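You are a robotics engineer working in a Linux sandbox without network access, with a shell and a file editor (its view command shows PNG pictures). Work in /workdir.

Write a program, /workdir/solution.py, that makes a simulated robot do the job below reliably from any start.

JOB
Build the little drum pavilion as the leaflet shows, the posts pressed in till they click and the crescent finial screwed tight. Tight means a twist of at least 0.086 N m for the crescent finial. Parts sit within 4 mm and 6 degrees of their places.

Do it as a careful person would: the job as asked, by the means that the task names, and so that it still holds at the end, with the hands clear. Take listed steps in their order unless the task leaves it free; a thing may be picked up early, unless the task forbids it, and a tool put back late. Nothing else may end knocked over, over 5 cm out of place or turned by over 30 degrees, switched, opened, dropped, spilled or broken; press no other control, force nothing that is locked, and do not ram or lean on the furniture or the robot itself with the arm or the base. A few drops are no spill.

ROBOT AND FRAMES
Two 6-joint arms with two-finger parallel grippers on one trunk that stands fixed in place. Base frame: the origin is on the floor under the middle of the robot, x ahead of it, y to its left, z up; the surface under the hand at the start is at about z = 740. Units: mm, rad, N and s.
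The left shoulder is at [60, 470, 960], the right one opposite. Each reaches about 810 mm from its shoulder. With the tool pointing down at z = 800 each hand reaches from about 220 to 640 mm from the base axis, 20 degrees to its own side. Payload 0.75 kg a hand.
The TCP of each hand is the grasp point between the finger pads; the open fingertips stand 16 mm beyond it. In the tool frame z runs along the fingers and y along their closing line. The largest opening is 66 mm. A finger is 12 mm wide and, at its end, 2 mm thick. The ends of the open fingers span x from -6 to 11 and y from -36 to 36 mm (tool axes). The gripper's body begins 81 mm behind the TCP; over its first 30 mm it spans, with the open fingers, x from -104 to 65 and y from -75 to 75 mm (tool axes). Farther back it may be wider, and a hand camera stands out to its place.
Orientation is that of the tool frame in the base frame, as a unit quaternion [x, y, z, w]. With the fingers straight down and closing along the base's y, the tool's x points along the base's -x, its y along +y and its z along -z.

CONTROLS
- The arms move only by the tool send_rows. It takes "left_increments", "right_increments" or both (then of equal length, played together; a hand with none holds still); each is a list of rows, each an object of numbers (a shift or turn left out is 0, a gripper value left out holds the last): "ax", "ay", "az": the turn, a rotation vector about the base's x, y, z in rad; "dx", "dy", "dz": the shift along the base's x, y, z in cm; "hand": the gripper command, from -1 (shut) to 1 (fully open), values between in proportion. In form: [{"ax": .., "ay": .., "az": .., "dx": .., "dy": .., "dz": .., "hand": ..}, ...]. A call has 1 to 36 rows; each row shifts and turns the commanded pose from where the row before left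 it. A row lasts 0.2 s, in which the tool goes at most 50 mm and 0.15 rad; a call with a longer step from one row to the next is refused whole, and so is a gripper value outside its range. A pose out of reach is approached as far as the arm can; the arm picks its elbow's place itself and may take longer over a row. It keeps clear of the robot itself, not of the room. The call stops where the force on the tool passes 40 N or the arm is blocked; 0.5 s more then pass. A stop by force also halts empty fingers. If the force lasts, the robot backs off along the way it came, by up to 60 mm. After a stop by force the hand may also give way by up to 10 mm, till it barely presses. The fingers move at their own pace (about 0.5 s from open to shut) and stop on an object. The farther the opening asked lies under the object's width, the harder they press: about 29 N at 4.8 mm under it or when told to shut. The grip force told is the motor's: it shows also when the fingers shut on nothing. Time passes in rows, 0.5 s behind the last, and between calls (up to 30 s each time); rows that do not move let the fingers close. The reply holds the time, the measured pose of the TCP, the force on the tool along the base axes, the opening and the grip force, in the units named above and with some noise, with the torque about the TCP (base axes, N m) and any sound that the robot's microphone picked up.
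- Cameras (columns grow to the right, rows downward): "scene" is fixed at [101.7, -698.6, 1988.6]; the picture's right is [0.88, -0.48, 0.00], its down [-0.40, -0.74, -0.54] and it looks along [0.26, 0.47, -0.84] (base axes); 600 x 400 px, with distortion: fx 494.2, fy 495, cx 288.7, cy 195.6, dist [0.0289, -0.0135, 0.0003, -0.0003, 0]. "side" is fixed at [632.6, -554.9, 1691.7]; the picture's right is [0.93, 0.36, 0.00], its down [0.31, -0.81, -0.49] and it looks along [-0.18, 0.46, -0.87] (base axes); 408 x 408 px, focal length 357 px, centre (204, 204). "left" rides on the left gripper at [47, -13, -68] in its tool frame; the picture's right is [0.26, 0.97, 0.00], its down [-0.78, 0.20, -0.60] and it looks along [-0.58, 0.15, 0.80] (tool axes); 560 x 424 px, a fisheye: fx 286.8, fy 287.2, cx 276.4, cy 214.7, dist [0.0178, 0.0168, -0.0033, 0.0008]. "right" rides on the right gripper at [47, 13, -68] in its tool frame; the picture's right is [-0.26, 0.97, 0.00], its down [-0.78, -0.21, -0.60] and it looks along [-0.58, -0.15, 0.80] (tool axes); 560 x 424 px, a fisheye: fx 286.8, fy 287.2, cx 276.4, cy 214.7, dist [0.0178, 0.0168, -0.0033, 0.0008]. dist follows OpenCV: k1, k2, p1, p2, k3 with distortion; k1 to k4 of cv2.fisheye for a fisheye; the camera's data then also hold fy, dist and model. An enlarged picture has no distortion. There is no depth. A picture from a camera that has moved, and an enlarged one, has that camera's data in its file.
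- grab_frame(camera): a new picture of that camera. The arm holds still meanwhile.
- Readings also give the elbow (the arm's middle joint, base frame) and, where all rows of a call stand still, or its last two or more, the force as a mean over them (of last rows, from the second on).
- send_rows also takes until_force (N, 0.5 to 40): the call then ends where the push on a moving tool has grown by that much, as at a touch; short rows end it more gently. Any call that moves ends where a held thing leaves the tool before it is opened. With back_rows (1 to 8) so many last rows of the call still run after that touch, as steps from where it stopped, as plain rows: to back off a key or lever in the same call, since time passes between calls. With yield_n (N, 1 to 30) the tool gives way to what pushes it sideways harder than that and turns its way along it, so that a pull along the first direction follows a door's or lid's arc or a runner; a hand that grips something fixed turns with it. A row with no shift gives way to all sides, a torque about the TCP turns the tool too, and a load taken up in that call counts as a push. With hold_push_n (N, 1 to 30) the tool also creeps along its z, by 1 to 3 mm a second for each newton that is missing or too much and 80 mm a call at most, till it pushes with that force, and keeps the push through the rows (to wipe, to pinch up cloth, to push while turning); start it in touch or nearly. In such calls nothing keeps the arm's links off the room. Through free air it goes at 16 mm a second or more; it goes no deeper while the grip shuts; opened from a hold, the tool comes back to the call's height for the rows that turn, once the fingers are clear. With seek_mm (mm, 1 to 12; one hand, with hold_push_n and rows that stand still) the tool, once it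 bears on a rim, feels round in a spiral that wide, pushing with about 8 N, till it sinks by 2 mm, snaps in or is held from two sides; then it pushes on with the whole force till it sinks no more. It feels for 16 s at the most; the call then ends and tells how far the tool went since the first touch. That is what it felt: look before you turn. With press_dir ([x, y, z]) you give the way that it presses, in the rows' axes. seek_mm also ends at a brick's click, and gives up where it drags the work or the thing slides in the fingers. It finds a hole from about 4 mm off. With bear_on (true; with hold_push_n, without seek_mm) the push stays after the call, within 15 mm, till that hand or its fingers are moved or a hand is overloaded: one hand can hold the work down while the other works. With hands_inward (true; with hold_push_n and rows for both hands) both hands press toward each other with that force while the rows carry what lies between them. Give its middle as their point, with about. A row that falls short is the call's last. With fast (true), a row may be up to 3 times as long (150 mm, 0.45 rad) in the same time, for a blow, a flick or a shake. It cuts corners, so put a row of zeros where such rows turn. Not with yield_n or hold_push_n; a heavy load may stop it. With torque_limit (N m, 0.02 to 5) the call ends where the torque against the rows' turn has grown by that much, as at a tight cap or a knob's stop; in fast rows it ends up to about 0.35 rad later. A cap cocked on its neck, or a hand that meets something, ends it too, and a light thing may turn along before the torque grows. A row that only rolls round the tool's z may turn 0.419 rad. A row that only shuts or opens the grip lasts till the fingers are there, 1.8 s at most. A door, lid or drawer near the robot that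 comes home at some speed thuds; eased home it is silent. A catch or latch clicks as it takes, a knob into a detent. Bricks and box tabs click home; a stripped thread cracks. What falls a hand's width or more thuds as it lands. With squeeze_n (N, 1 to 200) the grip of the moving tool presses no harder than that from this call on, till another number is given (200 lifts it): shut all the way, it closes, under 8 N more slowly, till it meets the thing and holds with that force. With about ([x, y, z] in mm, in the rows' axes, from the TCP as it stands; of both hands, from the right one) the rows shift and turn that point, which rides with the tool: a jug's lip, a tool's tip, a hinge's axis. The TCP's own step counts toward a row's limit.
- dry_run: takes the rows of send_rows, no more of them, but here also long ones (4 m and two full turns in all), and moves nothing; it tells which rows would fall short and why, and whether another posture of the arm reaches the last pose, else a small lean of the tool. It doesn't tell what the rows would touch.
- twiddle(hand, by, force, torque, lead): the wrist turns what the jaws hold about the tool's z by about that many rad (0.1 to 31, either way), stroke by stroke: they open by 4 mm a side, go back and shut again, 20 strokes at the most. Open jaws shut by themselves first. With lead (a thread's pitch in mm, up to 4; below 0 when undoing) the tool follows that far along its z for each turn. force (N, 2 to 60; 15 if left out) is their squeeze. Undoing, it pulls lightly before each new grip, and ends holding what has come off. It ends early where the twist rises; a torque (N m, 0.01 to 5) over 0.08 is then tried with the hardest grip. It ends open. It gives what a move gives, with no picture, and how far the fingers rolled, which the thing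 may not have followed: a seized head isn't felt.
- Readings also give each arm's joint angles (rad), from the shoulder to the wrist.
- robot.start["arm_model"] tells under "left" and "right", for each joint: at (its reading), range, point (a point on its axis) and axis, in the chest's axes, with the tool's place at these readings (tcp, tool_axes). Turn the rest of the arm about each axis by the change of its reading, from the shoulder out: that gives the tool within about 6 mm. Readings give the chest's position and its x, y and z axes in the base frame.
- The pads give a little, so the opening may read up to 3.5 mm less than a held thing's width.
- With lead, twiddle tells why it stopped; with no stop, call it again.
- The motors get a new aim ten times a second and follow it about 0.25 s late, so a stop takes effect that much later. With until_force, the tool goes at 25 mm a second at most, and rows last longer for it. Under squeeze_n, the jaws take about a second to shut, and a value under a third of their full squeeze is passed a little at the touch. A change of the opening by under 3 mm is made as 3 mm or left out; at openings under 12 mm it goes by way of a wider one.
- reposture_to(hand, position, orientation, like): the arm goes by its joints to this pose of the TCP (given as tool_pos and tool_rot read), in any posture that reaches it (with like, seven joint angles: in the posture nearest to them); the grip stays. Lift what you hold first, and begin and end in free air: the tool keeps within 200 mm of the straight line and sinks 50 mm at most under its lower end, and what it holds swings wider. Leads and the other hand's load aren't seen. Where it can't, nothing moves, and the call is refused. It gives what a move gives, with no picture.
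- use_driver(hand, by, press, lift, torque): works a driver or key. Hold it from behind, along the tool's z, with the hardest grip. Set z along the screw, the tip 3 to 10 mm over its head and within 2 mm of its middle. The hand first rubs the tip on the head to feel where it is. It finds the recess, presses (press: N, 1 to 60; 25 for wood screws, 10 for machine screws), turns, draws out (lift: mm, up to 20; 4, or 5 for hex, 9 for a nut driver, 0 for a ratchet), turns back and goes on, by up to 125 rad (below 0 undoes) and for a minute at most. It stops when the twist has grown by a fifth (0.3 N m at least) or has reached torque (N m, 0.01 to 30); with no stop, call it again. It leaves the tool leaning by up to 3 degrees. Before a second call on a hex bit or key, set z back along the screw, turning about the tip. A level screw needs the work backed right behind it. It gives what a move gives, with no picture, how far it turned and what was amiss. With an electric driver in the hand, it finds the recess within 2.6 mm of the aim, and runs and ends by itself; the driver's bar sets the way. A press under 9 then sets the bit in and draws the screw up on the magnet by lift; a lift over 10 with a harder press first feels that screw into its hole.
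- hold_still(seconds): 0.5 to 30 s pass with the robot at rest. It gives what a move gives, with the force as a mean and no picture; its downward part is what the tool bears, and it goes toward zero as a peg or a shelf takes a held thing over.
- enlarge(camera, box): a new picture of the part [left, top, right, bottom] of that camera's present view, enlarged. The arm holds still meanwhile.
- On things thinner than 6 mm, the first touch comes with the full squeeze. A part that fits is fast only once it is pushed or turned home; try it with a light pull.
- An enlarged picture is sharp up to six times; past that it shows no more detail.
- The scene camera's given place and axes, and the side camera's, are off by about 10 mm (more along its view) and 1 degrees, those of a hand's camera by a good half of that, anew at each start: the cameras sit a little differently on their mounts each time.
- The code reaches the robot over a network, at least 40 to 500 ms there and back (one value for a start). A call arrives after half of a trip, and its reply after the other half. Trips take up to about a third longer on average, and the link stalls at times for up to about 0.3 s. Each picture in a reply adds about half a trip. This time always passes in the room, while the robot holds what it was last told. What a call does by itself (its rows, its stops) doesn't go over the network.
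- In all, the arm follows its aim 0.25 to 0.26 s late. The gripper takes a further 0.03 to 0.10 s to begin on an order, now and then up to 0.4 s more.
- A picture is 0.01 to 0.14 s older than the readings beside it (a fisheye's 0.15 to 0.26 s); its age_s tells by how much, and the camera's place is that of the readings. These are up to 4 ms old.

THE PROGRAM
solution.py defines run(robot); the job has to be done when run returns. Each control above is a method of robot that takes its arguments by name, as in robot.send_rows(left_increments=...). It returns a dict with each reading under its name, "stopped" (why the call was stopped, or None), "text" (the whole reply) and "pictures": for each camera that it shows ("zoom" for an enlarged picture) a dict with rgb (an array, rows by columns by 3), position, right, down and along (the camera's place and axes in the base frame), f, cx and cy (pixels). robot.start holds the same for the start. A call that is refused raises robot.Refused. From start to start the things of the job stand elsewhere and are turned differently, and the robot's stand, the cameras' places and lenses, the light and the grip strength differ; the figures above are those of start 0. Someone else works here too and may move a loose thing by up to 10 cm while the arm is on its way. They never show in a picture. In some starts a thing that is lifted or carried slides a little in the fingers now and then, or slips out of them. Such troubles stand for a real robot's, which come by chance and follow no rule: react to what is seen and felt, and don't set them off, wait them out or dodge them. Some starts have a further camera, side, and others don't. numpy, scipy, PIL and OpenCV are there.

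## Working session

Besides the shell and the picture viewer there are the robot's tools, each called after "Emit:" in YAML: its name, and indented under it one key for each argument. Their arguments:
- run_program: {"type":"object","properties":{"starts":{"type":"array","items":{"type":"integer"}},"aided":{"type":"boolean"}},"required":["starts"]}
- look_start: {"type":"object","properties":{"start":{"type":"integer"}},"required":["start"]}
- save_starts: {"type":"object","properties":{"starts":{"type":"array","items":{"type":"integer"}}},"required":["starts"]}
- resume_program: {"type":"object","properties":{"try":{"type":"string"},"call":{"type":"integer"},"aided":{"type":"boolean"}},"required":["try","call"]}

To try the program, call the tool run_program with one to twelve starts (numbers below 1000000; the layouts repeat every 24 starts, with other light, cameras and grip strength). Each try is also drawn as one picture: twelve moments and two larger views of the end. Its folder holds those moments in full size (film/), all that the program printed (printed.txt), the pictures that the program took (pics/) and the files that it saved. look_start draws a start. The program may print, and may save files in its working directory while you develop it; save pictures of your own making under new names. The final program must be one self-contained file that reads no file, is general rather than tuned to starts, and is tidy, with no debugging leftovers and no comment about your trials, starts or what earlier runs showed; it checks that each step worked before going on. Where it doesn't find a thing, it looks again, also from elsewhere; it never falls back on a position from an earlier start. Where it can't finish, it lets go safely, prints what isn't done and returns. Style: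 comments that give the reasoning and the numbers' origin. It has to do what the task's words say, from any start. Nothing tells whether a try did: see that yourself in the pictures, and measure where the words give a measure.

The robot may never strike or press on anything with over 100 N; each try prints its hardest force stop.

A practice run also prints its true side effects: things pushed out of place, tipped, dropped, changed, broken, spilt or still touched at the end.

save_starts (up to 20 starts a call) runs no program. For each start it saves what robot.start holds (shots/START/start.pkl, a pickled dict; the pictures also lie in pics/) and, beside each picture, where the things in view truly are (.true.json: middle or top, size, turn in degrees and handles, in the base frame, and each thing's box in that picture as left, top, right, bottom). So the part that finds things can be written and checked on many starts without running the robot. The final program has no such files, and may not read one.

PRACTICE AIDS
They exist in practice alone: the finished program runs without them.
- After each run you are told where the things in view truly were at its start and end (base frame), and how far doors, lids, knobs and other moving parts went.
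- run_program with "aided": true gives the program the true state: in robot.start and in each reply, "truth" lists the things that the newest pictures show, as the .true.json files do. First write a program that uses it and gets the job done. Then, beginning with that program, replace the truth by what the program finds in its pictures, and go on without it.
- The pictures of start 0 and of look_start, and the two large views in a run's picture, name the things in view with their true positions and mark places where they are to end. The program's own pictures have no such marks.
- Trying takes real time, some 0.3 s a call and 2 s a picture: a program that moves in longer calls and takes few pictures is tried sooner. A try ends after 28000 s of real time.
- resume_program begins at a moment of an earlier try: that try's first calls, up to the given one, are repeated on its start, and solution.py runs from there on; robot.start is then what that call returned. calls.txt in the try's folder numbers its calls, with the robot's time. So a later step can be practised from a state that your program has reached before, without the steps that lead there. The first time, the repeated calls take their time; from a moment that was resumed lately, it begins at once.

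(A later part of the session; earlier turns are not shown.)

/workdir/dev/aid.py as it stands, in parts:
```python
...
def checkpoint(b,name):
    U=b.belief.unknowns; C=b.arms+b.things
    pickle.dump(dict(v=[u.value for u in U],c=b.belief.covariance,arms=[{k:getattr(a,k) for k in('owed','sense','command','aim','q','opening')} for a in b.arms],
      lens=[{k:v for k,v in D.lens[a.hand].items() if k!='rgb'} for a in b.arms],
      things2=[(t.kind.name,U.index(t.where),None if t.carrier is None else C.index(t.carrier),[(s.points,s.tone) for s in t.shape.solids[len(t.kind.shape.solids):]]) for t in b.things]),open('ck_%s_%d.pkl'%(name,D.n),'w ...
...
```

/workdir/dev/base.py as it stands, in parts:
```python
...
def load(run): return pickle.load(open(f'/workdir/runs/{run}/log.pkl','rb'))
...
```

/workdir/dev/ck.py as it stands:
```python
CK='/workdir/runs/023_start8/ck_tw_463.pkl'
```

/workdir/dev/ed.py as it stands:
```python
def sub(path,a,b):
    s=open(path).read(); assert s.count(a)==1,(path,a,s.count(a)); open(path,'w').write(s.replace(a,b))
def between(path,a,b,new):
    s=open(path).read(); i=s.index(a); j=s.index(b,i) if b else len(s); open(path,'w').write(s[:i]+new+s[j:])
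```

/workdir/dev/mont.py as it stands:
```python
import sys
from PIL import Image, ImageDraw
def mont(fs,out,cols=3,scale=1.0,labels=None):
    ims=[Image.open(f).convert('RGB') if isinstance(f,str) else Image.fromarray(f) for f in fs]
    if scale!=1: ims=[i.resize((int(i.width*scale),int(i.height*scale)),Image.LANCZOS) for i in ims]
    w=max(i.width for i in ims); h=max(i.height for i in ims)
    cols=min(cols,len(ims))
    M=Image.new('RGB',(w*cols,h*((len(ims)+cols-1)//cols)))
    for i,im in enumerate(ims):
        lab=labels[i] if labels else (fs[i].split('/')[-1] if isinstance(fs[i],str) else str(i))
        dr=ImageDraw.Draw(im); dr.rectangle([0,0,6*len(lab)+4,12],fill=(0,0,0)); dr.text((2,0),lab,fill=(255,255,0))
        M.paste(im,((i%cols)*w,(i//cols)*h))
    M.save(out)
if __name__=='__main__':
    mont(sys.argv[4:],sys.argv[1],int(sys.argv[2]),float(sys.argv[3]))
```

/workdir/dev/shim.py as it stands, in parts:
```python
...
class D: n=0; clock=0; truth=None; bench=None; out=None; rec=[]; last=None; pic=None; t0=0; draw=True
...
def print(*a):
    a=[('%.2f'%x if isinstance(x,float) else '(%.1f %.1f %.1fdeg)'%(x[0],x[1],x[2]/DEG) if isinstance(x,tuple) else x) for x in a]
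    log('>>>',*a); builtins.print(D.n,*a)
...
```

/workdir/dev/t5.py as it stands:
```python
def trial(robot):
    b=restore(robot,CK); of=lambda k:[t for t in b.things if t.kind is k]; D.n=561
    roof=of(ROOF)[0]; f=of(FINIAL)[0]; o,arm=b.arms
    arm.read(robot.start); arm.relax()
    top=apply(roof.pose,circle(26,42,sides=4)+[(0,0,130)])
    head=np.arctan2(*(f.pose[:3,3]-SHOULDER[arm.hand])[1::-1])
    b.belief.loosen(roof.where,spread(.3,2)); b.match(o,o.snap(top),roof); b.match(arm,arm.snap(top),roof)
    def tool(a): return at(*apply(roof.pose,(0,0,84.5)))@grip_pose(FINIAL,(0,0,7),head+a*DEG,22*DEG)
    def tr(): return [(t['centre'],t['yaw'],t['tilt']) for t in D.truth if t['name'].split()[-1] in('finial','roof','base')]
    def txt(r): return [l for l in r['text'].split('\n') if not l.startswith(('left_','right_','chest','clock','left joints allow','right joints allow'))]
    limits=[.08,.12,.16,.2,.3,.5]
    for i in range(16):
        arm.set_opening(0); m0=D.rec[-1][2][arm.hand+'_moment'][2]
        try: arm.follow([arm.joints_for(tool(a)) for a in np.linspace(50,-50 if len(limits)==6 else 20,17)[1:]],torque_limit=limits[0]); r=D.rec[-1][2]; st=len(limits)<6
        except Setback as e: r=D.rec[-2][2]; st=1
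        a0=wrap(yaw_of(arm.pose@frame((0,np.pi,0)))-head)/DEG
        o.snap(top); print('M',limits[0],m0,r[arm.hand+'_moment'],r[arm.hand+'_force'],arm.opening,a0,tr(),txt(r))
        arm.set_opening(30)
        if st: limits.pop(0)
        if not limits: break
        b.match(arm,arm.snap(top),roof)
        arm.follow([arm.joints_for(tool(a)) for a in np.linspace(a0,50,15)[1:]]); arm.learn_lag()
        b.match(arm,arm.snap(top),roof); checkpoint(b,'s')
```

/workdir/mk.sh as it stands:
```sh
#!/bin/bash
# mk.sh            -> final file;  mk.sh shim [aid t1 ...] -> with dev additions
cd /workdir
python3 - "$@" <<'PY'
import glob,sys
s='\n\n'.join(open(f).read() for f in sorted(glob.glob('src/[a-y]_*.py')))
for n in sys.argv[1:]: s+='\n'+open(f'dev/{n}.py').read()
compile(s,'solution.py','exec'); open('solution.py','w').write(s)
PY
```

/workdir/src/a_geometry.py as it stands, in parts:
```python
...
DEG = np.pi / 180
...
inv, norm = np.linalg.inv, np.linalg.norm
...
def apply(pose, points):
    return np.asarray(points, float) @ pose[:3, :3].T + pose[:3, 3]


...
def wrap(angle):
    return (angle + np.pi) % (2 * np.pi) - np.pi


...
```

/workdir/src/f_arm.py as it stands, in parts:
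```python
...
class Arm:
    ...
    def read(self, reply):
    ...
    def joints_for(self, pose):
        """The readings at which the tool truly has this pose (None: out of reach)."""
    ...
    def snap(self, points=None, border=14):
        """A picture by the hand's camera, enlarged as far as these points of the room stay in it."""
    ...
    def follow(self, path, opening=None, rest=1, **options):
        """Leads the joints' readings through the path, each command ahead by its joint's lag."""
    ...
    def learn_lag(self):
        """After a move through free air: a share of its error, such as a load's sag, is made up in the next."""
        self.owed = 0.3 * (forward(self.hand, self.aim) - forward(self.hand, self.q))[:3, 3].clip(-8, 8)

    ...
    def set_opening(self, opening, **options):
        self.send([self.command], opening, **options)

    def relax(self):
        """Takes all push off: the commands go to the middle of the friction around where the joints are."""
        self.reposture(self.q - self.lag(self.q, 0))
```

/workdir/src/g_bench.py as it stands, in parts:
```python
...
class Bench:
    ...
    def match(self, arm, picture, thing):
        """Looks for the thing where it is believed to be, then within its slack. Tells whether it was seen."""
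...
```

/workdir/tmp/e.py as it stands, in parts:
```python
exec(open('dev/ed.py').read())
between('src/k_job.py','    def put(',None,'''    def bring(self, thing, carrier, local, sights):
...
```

Emit:
resume_program:
  try: "023_start8"
  call: 561
  aided: true

```text
start 8: the program ran to its end; ended at 1127 s after 43 calls; force stops 0; side effects: none; picture: runs/024_start8/film.png
truly, at the start (base frame, mm): drum stand base middle [390.0, -5.0, 753.0], turned -18.0 degrees; drum cradle middle [465.0, 387.0, 783.0], turned -89.0 degrees; drum cradle middle [466.0, 327.0, 783.0], turned -89.0 degrees; little drum middle [316.0, 403.0, 774.0], turned 23.0 degrees; front plaque middle [351.0, 239.0, 768.0], turned -89.0 degrees; drum beater middle [468.0, 262.0, 785.0], turned -89.0 degrees; drum beater middle [469.0, 212.0, 785.0], turned -89.0 degrees; roof beam middle [303.0, -277.0, 754.0], turned -89.0 degrees; roof beam middle [355.0, -276.0, 754.0], turned -89.0 degrees; little roof middle [518.0, -273.0, 794.0], turned -89.0 degrees; little dome middle [418.0, -236.0, 761.0], turned 6.0 degrees; dark post middle [562.0, 394.0, 819.0], turned -89.0 degrees; dark post middle [564.0, 339.0, 819.0], turned -89.0 degrees; dark post middle [565.0, 284.0, 819.0], turned -89.0 degrees; dark post middle [566.0, 229.0, 819.0], turned -89.0 degrees; crescent finial middle [404.0, -297.0, 765.0], turned 45.0 degrees
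truly, at the end (base frame, mm): drum stand base middle [358.0, -3.0, 753.0], turned -91.0 degrees; drum cradle middle [358.0, 19.0, 787.0], turned -91.0 degrees; drum cradle middle [358.0, -26.0, 787.0], turned -91.0 degrees; little drum middle [358.0, -3.0, 835.0], turned -91.0 degrees; front plaque middle [298.0, -2.0, 772.0], turned -91.0 degrees; drum beater middle [303.0, 92.0, 789.0], turned -106.0 degrees; drum beater middle [300.0, -104.0, 789.0], turned -136.0 degrees; little roof middle [359.0, -6.0, 930.0], turned -91.0 degrees; little dome middle [359.0, -6.0, 953.0], turned 24.0 degrees; dark post middle [323.0, 72.0, 821.0], turned -137.0 degrees; dark post middle [395.0, 71.0, 821.0], turned -134.0 degrees; dark post middle [320.0, -78.0, 821.0], turned 180.0 degrees; dark post middle [392.0, -79.0, 821.0], turned -151.0 degrees; crescent finial middle [359.0, -6.0, 986.0], turned -34.0 degrees; parts board middle [433.0, -275.0, 744.0], turned -89.0 degrees; parts board middle [450.0, 301.0, 752.0], turned -89.0 degrees
568 M 0.08 -0.01 [0.08, -0.05, -0.09] [-2.0, -3.6, -0.6] 16.00 37.65 [([358.0, -3.0, 753.0], -91.0, 0), ([359.0, -6.0, 930.0], -91.0, 0), ([359.0, -6.0, 986.0], 115.0, 0)] ['stopped in row 4 (right hand): the torque grew by the amount asked; the commanded pose is now the measured one']
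575 M 0.12 -0.07 [-0.09, 0.23, 0.0] [5.8, 9.6, 0.7] 16.70 20.40 [([358.0, -3.0, 753.0], -91.0, 0), ([358.0, -6.0, 930.0], -91.0, 0), ([358.0, -6.0, 986.0], 87.0, 0)] []
582 M 0.16 -0.05 [0.27, -0.11, 0.01] [3.7, 6.4, -0.8] 16.00 20.39 [([358.0, -3.0, 753.0], -91.0, 0), ([358.0, -6.0, 930.0], -91.0, 0), ([357.0, -6.0, 986.0], 57.0, 0)] []
589 M 0.20 -0.05 [-0.13, 0.23, 0.06] [6.2, 9.9, 0.3] 16.70 20.31 [([358.0, -3.0, 753.0], -91.0, 0), ([357.0, -6.0, 930.0], -91.0, 0), ([357.0, -6.0, 986.0], 26.0, 0)] []
596 M 0.30 -0.09 [0.15, 0.09, 0.03] [3.5, 5.4, 0.3] 17.30 20.19 [([358.0, -3.0, 753.0], -91.0, 0), ([358.0, -6.0, 930.0], -92.0, 0), ([358.0, -6.0, 986.0], -4.0, 0)] []
603 M 0.50 -0.05 [-0.03, 0.1, 0.05] [5.3, 7.8, -0.2] 16.30 20.44 [([358.0, -3.0, 753.0], -91.0, 0), ([359.0, -6.0, 930.0], -91.0, 0), ([359.0, -6.0, 986.0], -34.0, 0)] []
```

```bash
cd /workdir && ls runs/024_start8/*.pkl; python3 - <<'EOF'
exec(open('dev/ed.py').read())
sub('dev/t5.py','; D.n=561','')
between('dev/t5.py',"    limits=",None,'''    last=None; tight=0
    for i in range(9):
        arm.set_opening(0); out=[]
        for a in range(50,-50,-10):
            arm.follow([arm.joints_for(tool(x)) for x in (a-5,a-10)]); r=D.rec[-1][2]
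            o.snap(top); y=[t[1] for t in tr()]
            out.append('%d:%.2f/%.1f'%(y[-1],r[arm.hand+'_moment'][2],arm.opening)+('(%d %d)'%tuple(y[:2]) if abs(y[1]+91)>1 else '')+''.join(txt(r)))
            if last is not None and wrap((last-(y[-1]-y[1]))*DEG)<4*DEG: tight+=1
            last=y[-1]-y[1]
            if tight>=5: break
        print(*out,tr()[-1])
        arm.relax(); arm.set_opening(30)
        if tight>=5: break
        b.match(arm,arm.snap(top),roof)
        arm.follow([arm.joints_for(tool(a)) for a in np.linspace(-50,50,15)[1:]]); arm.learn_lag()
        b.match(arm,arm.snap(top),roof); checkpoint(b,'s')
''')
EOF
echo "CK='$(ls /workdir/runs/024_start8/ck_s*.pkl | tail -1)'" > dev/ck.py && cat dev/ck.py && ./mk.sh shim aid ck t1 t5
```

```text
runs/024_start8/ck_s_572.pkl
runs/024_start8/ck_s_579.pkl
runs/024_start8/ck_s_586.pkl
runs/024_start8/ck_s_593.pkl
runs/024_start8/ck_s_600.pkl
runs/024_start8/rec.pkl
CK='/workdir/runs/024_start8/ck_s_600.pkl'
```

Emit:
resume_program:
  try: "024_start8"
  call: 600
  aided: true

```text
start 8: the program ran to its end; ended at 1141 s after 24 calls; force stops 0; side effects: bedug finial is still touched; picture: runs/025_start8/film.png
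truly, at the start (base frame, mm): drum stand base middle [390.0, -5.0, 753.0], turned -18.0 degrees; drum cradle middle [465.0, 387.0, 783.0], turned -89.0 degrees; drum cradle middle [466.0, 327.0, 783.0], turned -89.0 degrees; little drum middle [316.0, 403.0, 774.0], turned 23.0 degrees; front plaque middle [351.0, 239.0, 768.0], turned -89.0 degrees; drum beater middle [468.0, 262.0, 785.0], turned -89.0 degrees; drum beater middle [469.0, 212.0, 785.0], turned -89.0 degrees; roof beam middle [303.0, -277.0, 754.0], turned -89.0 degrees; roof beam middle [355.0, -276.0, 754.0], turned -89.0 degrees; little roof middle [518.0, -273.0, 794.0], turned -89.0 degrees; little dome middle [418.0, -236.0, 761.0], turned 6.0 degrees; dark post middle [562.0, 394.0, 819.0], turned -89.0 degrees; dark post middle [564.0, 339.0, 819.0], turned -89.0 degrees; dark post middle [565.0, 284.0, 819.0], turned -89.0 degrees; dark post middle [566.0, 229.0, 819.0], turned -89.0 degrees; crescent finial middle [404.0, -297.0, 765.0], turned 45.0 degrees
truly, at the end (base frame, mm): drum stand base middle [358.0, -3.0, 753.0], turned -91.0 degrees; drum cradle middle [358.0, 19.0, 787.0], turned -91.0 degrees; little drum middle [358.0, -3.0, 835.0], turned -91.0 degrees; front plaque middle [298.0, -2.0, 772.0], turned -91.0 degrees; drum beater middle [303.0, 92.0, 789.0], turned -106.0 degrees; drum beater middle [300.0, -104.0, 789.0], turned -136.0 degrees; little roof middle [359.0, -6.0, 930.0], turned -91.0 degrees; little dome middle [360.0, -6.0, 954.0], turned 24.0 degrees; dark post middle [323.0, 72.0, 821.0], turned -137.0 degrees; dark post middle [395.0, 71.0, 821.0], turned -134.0 degrees; dark post middle [320.0, -78.0, 821.0], turned 180.0 degrees; dark post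 middle [392.0, -79.0, 821.0], turned -151.0 degrees; crescent finial middle [359.0, -6.0, 985.0], turned -107.0 degrees; parts board middle [433.0, -275.0, 744.0], turned -89.0 degrees; parts board middle [450.0, 301.0, 752.0], turned -89.0 degrees; drum pavilion leaflet middle [754.0, -8.0, 873.0], turned -85.0 degrees
624 Traceback (most recent call last): | File "solution.py", line 1311, in run | File "solution.py", line 1420, in trial | File "solution.py", line 1261, in print | TypeError: must be real number, not list |
```

```bash
cd /workdir && sed -i 's/print(\*out,tr()\[-1\])/print(*out,str(tr()[-1]))/' dev/t5.py && ./mk.sh shim aid ck t1 t5
```

```text
(no output)
```

Emit:
resume_program:
  try: "024_start8"
  call: 600
  aided: true

```text
start 8: the program ran to its end; ended at 1329 s after 196 calls; force stops 0; side effects: none; picture: runs/026_start8/film.png
truly, at the start (base frame, mm): drum stand base middle [390.0, -5.0, 753.0], turned -18.0 degrees; drum cradle middle [465.0, 387.0, 783.0], turned -89.0 degrees; drum cradle middle [466.0, 327.0, 783.0], turned -89.0 degrees; little drum middle [316.0, 403.0, 774.0], turned 23.0 degrees; front plaque middle [351.0, 239.0, 768.0], turned -89.0 degrees; drum beater middle [468.0, 262.0, 785.0], turned -89.0 degrees; drum beater middle [469.0, 212.0, 785.0], turned -89.0 degrees; roof beam middle [303.0, -277.0, 754.0], turned -89.0 degrees; roof beam middle [355.0, -276.0, 754.0], turned -89.0 degrees; little roof middle [518.0, -273.0, 794.0], turned -89.0 degrees; little dome middle [418.0, -236.0, 761.0], turned 6.0 degrees; dark post middle [562.0, 394.0, 819.0], turned -89.0 degrees; dark post middle [564.0, 339.0, 819.0], turned -89.0 degrees; dark post middle [565.0, 284.0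, 819.0], turned -89.0 degrees; dark post middle [566.0, 229.0, 819.0], turned -89.0 degrees; crescent finial middle [404.0, -297.0, 765.0], turned 45.0 degrees
truly, at the end (base frame, mm): drum stand base middle [358.0, -4.0, 753.0], turned -91.0 degrees; drum cradle middle [358.0, 19.0, 787.0], turned -91.0 degrees; drum cradle middle [358.0, -26.0, 787.0], turned -91.0 degrees; little drum middle [358.0, -3.0, 835.0], turned -91.0 degrees; front plaque middle [298.0, -2.0, 772.0], turned -91.0 degrees; drum beater middle [303.0, 92.0, 789.0], turned -106.0 degrees; drum beater middle [300.0, -104.0, 789.0], turned -136.0 degrees; little roof middle [357.0, -5.0, 930.0], turned -92.0 degrees; little dome middle [358.0, -6.0, 954.0], turned 22.0 degrees; dark post middle [323.0, 72.0, 821.0], turned -137.0 degrees; dark post middle [395.0, 71.0, 821.0], turned -134.0 degrees; dark post middle [320.0, -78.0, 821.0], turned 180.0 degrees; dark post middle [392.0, -79.0, 821.0], turned -151.0 degrees; crescent finial middle [357.0, -5.0, 984.0], turned 35.0 degrees; parts board middle [433.0, -275.0, 744.0], turned -89.0 degrees; parts board middle [450.0, 301.0, 752.0], turned -89.0 degrees
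624 -15:0.06/16.5 -25:0.05/16.5 -36:0.04/16.5 -46:0.04/16.5 -56:-0.02/16.5 -66:0.05/16.3 -76:0.05/16.3 -86:0.07/16.3 -96:0.09/16.3 -106:0.10/16.3 ([359.0, -6.0, 985.0], -106.0, 0)
650 -108:0.07/16.0 -118:0.03/16.0 -128:-0.02/16.0 -137:0.05/16.0 -147:-0.01/16.0 -157:0.05/16.0 -167:0.03/16.0 -177:0.06/16.0 173:0.09/16.0 163:0.11/16.0 ([358.0, -6.0, 985.0], 163.0, 0)
676 154:0.00/16.5 145:0.05/16.5 135:0.03/16.3 127:0.02/16.3 118:0.00/16.3 108:0.08/16.1 98:0.07/16.1 88:0.06/16.1 78:0.11/16.1 68:0.10/16.1 ([358.0, -6.0, 985.0], 68.0, 0)
702 59:0.04/16.7 49:0.04/16.7 39:0.04/16.7 29:0.03/16.7 19:0.02/16.7 10:0.05/16.7 0:0.05/16.7 -10:0.04/16.7 -20:0.08/16.7 -30:0.06/16.7 ([357.0, -6.0, 985.0], -30.0, 0)
728 -39:0.07/16.9 -50:0.05/16.9 -59:0.04/16.9 -69:0.06/16.9 -79:0.01/16.9 -90:0.03/16.9 -100:0.04/16.9 -110:0.06/16.9 -119:0.06/16.9 -130:0.10/16.9 ([356.0, -6.0, 985.0], -130.0, 0)
754 -140:0.07/16.5 -151:0.06/16.5 -161:0.02/16.5 -171:0.01/16.5 179:-0.02/16.5 169:0.06/16.5 159:0.06/16.3 149:0.07/16.3 138:0.08/16.3 128:0.13/16.3 ([357.0, -6.0, 984.0], 128.0, 0)
780 118:0.08/16.0 109:0.05/16.0 99:0.04/16.0 89:0.10/16.0 79:0.04/16.0 69:0.13/16.0 60:0.15/16.0 52:0.20/16.0 44:0.33/16.0 37:0.44/16.1(-91 -93) ([356.0, -5.0, 985.0], 37.0, 1)
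794 36:0.24/16.3(-91 -93) 36:0.24/16.7(-91 -93) 35:0.18/16.9(-91 -93) 35:0.09/16.3(-91 -93) ([358.0, -5.0, 984.0], 35.0, 0)
```

```bash
cd /workdir && cat > tmp/m.py <<'EOF'
import pickle,numpy as np,sys
from scipy.spatial.transform import Rotation as R
rec=pickle.load(open('runs/026_start8/rec.pkl','rb'))
for n,k,r in rec:
    if n=='send_rows':
        rows=k['right_increments']; M=R.from_quat(r['right_tool_rot']).inv().apply(r['right_moment'])
        if r['right_opening']<20: print('%.0f'%(M[2]*1e3),end=' ')
        elif len(rows)>3: print('| back %.0f'%(M[2]*1e3))
EOF
python3 tmp/m.py
```

```text
-31 33 -4 -2 1 14 -17 42 -41 -71 -93 | back 2
6 34 43 91 7 23 8 46 40 18 10 | back -25
-21 24 1 37 12 51 -18 18 57 18 19 | back 12
34 43 52 -10 15 31 -5 43 37 15 17 | back -32
22 -10 20 -15 -33 34 14 4 27 29 39 | back 18
16 20 26 31 32 59 -8 41 19 27 9 | back 17
-36 18 27 7 -54 14 -49 -52 -105 -253 -303 | back 4
9 -158 -173 -157 -64 
```

```bash
cd /workdir && ls runs/026_start8/*.pkl | tr '\n' ' '; python3 - <<'EOF'
exec(open('dev/ed.py').read())
between('dev/t5.py',"    last=None",None,'''    for i in range(3):
        arm.set_opening(0); out=[]
        for a in range(50,-10 if i==0 else -50,-5):
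            arm.follow([arm.joints_for(tool(a-5))],rest=2); r=D.rec[-1][2]
            o.snap(top); y=[t[1] for t in tr()]
            out.append('%d:%.2f/%.1f'%(y[-1],r[arm.hand+'_moment'][2],arm.opening)+('(%d %d T%d)'%(*y[:2],tr()[1][2]) if abs(y[1]+91)>1 else '')+''.join(t for t in txt(r) if 'heard' in t))
        print(*out,str(tr()[-1]))
        arm.relax(); arm.set_opening(30)
        b.match(arm,arm.snap(top),roof)
        arm.follow([arm.joints_for(tool(x)) for x in np.linspace(a-5,50,15)[1:]]); arm.learn_lag()
        b.match(arm,arm.snap(top),roof); checkpoint(b,'s')
''')
EOF
echo "CK='/workdir/runs/026_start8/ck_s_759.pkl'" > dev/ck.py && ./mk.sh shim aid ck t1 t5
```

```text
runs/026_start8/ck_s_629.pkl runs/026_start8/ck_s_655.pkl runs/026_start8/ck_s_681.pkl runs/026_start8/ck_s_707.pkl runs/026_start8/ck_s_733.pkl runs/026_start8/ck_s_759.pkl runs/026_start8/ck_s_785.pkl runs/026_start8/rec.pkl 
```

Emit:
resume_program:
  try: "026_start8"
  call: 759
  aided: true

```text
start 8: the program ran to its end; ended at 1419 s after 125 calls; force stops 0; side effects: none; picture: runs/027_start8/film.png
truly, at the start (base frame, mm): drum stand base middle [390.0, -5.0, 753.0], turned -18.0 degrees; drum cradle middle [465.0, 387.0, 783.0], turned -89.0 degrees; drum cradle middle [466.0, 327.0, 783.0], turned -89.0 degrees; little drum middle [316.0, 403.0, 774.0], turned 23.0 degrees; front plaque middle [351.0, 239.0, 768.0], turned -89.0 degrees; drum beater middle [468.0, 262.0, 785.0], turned -89.0 degrees; drum beater middle [469.0, 212.0, 785.0], turned -89.0 degrees; roof beam middle [303.0, -277.0, 754.0], turned -89.0 degrees; roof beam middle [355.0, -276.0, 754.0], turned -89.0 degrees; little roof middle [518.0, -273.0, 794.0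], turned -89.0 degrees; little dome middle [418.0, -236.0, 761.0], turned 6.0 degrees; dark post middle [562.0, 394.0, 819.0], turned -89.0 degrees; dark post middle [564.0, 339.0, 819.0], turned -89.0 degrees; dark post middle [565.0, 284.0, 819.0], turned -89.0 degrees; dark post middle [566.0, 229.0, 819.0], turned -89.0 degrees; crescent finial middle [404.0, -297.0, 765.0], turned 45.0 degrees
truly, at the end (base frame, mm): drum stand base middle [358.0, -4.0, 753.0], turned -91.0 degrees; drum cradle middle [358.0, 19.0, 787.0], turned -91.0 degrees; drum cradle middle [357.0, -26.0, 787.0], turned -91.0 degrees; little drum middle [358.0, -3.0, 835.0], turned -91.0 degrees; front plaque middle [298.0, -2.0, 772.0], turned -91.0 degrees; drum beater middle [303.0, 92.0, 789.0], turned -106.0 degrees; drum beater middle [300.0, -104.0, 789.0], turned -136.0 degrees; little roof middle [357.0, -5.0, 930.0], turned -93.0 degrees; little dome middle [357.0, -5.0, 954.0], turned 22.0 degrees; dark post middle [323.0, 72.0, 821.0], turned -137.0 degrees; dark post middle [395.0, 71.0, 821.0], turned -134.0 degrees; dark post middle [320.0, -78.0, 821.0], turned 180.0 degrees; dark post middle [392.0, -79.0, 821.0], turned -151.0 degrees; crescent finial middle [357.0, -5.0, 984.0], turned 30.0 degrees; parts board middle [433.0, -275.0, 744.0], turned -89.0 degrees; parts board middle [450.0, 301.0, 752.0], turned -89.0 degrees
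787 124:0.07/16.0 119:0.05/16.0 114:0.04/16.0 109:0.02/16.0 104:0.05/16.0 99:0.05/16.0 94:0.00/16.0 89:0.07/16.0 84:0.02/16.0 79:0.04/16.0 75:0.09/16.0 70:0.07/16.0 ([356.0, -6.0, 984.0], 70.0, 0)
833 70:0.10/16.5 71:0.02/16.0 68:0.07/16.0 64:0.13/16.0 59:0.12/16.0 55:0.14/16.0 51:0.16/16.0 47:0.21/16.0 43:0.22/16.0(-91 -93 T0) 40:0.21/16.0(-91 -93 T0) 37:0.27/16.1(-91 -93 T1) 36:0.28/16.5(-91 -93 T0) 36:0.27/16.7(-91 -93 T0) 35:0.20/16.9(-91 -93 T0) 35:0.20/16.9(-91 -93 T0) 35:0.11/16.7(-91 -93 T0) 35:0.07/16.5(-91 -93 T0) 36:-0.05/16.0 35:0.21/15.8(-91 -93 T0) 35:0.32/16.0(-91 -93 T0) ([357.0, -5.0, 984.0], 35.0, 0)
879 35:0.15/16.5(-91 -93 T0) 34:0.23/16.3(-91 -93 T0) 34:0.32/16.3(-91 -93 T1) 33:0.28/16.5(-91 -93 T1) 33:0.21/16.9(-91 -93 T1) 33:0.16/16.9(-91 -93 T0) 33:0.13/16.7(-91 -93 T0) 33:0.05/16.5(-91 -93 T0) 35:-0.01/16.0 33:0.08/16.0(-91 -93 T0) 32:0.23/16.0(-91 -93 T0) 32:0.25/16.1(-91 -93 T0) 31:0.30/16.5(-91 -93 T0) 31:0.25/16.7(-91 -93 T0) 30:0.22/16.9(-91 -93 T0) 30:0.13/16.9(-91 -93 T0) 30:0.14/16.7(-91 -93 T0) 30:0.09/16.3(-91 -93 T0) 31:0.05/16.0 30:0.23/16.0(-91 -93 T0) ([358.0, -5.0, 984.0], 30.0, 0)
```

```bash
cd /workdir && python3 dev/mont.py tmp/a.png 3 0.9 shots/{1,3,7,10,14,16,17,18,19}/pics/000_scene.png
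```

```text
(no output)
```

View /workdir/tmp/a.png

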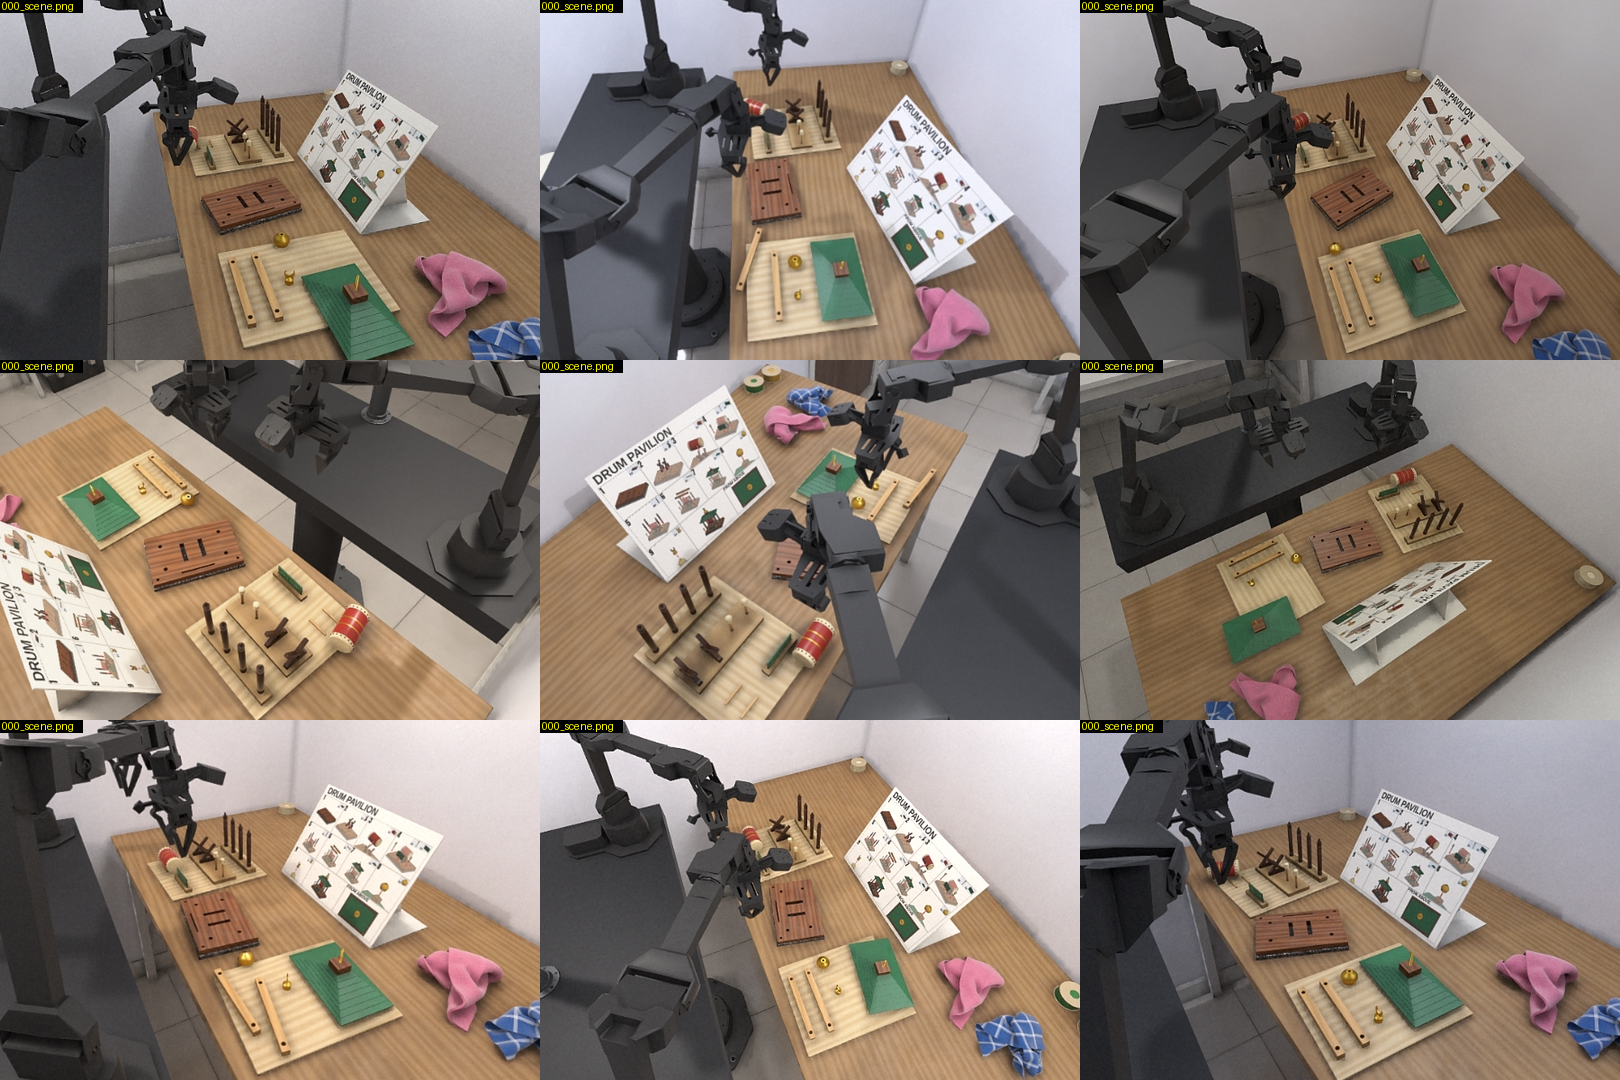

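```bash
cd /workdir && grep -h "set_opening/pick\|set_opening/drag" runs/01[3-8]_start*/out.txt | awk '{for(i=1;i<=NF;i++) if($i=="o") print $(i+1)}' | sort -n | uniq -c | awk '{printf "%s(%s) ", $2, $1}'; echo; grep -h "stopped\|REFUSED" runs/0[012]*/out.txt | grep -o "\(\['stopped\|REFUSED\).*" | cut -c1-200 | sort | uniq | head -12
```

```text
1.7(2) 2.0(1) 8.9(4) 12.3(7) 12.5(15) 14.8(4) 33.2(2) 34.6(8) 34.8(2) 40.6(4) 40.7(3) 40.9(1) 52.1(2) 
REFUSED reposture_to it found no way there; nothing moved
['stopped in row 3 (left hand): the held thing left the tool; the commanded pose is now the measured one']
['stopped in row 4 (right hand): the torque grew by the amount asked; the commanded pose is now the measured one']
['stopped in row 7 (left hand): the held thing left the tool; the commanded pose is now the measured one']
['stopped'] or 'out of reach'}")
['stopped']}")
```

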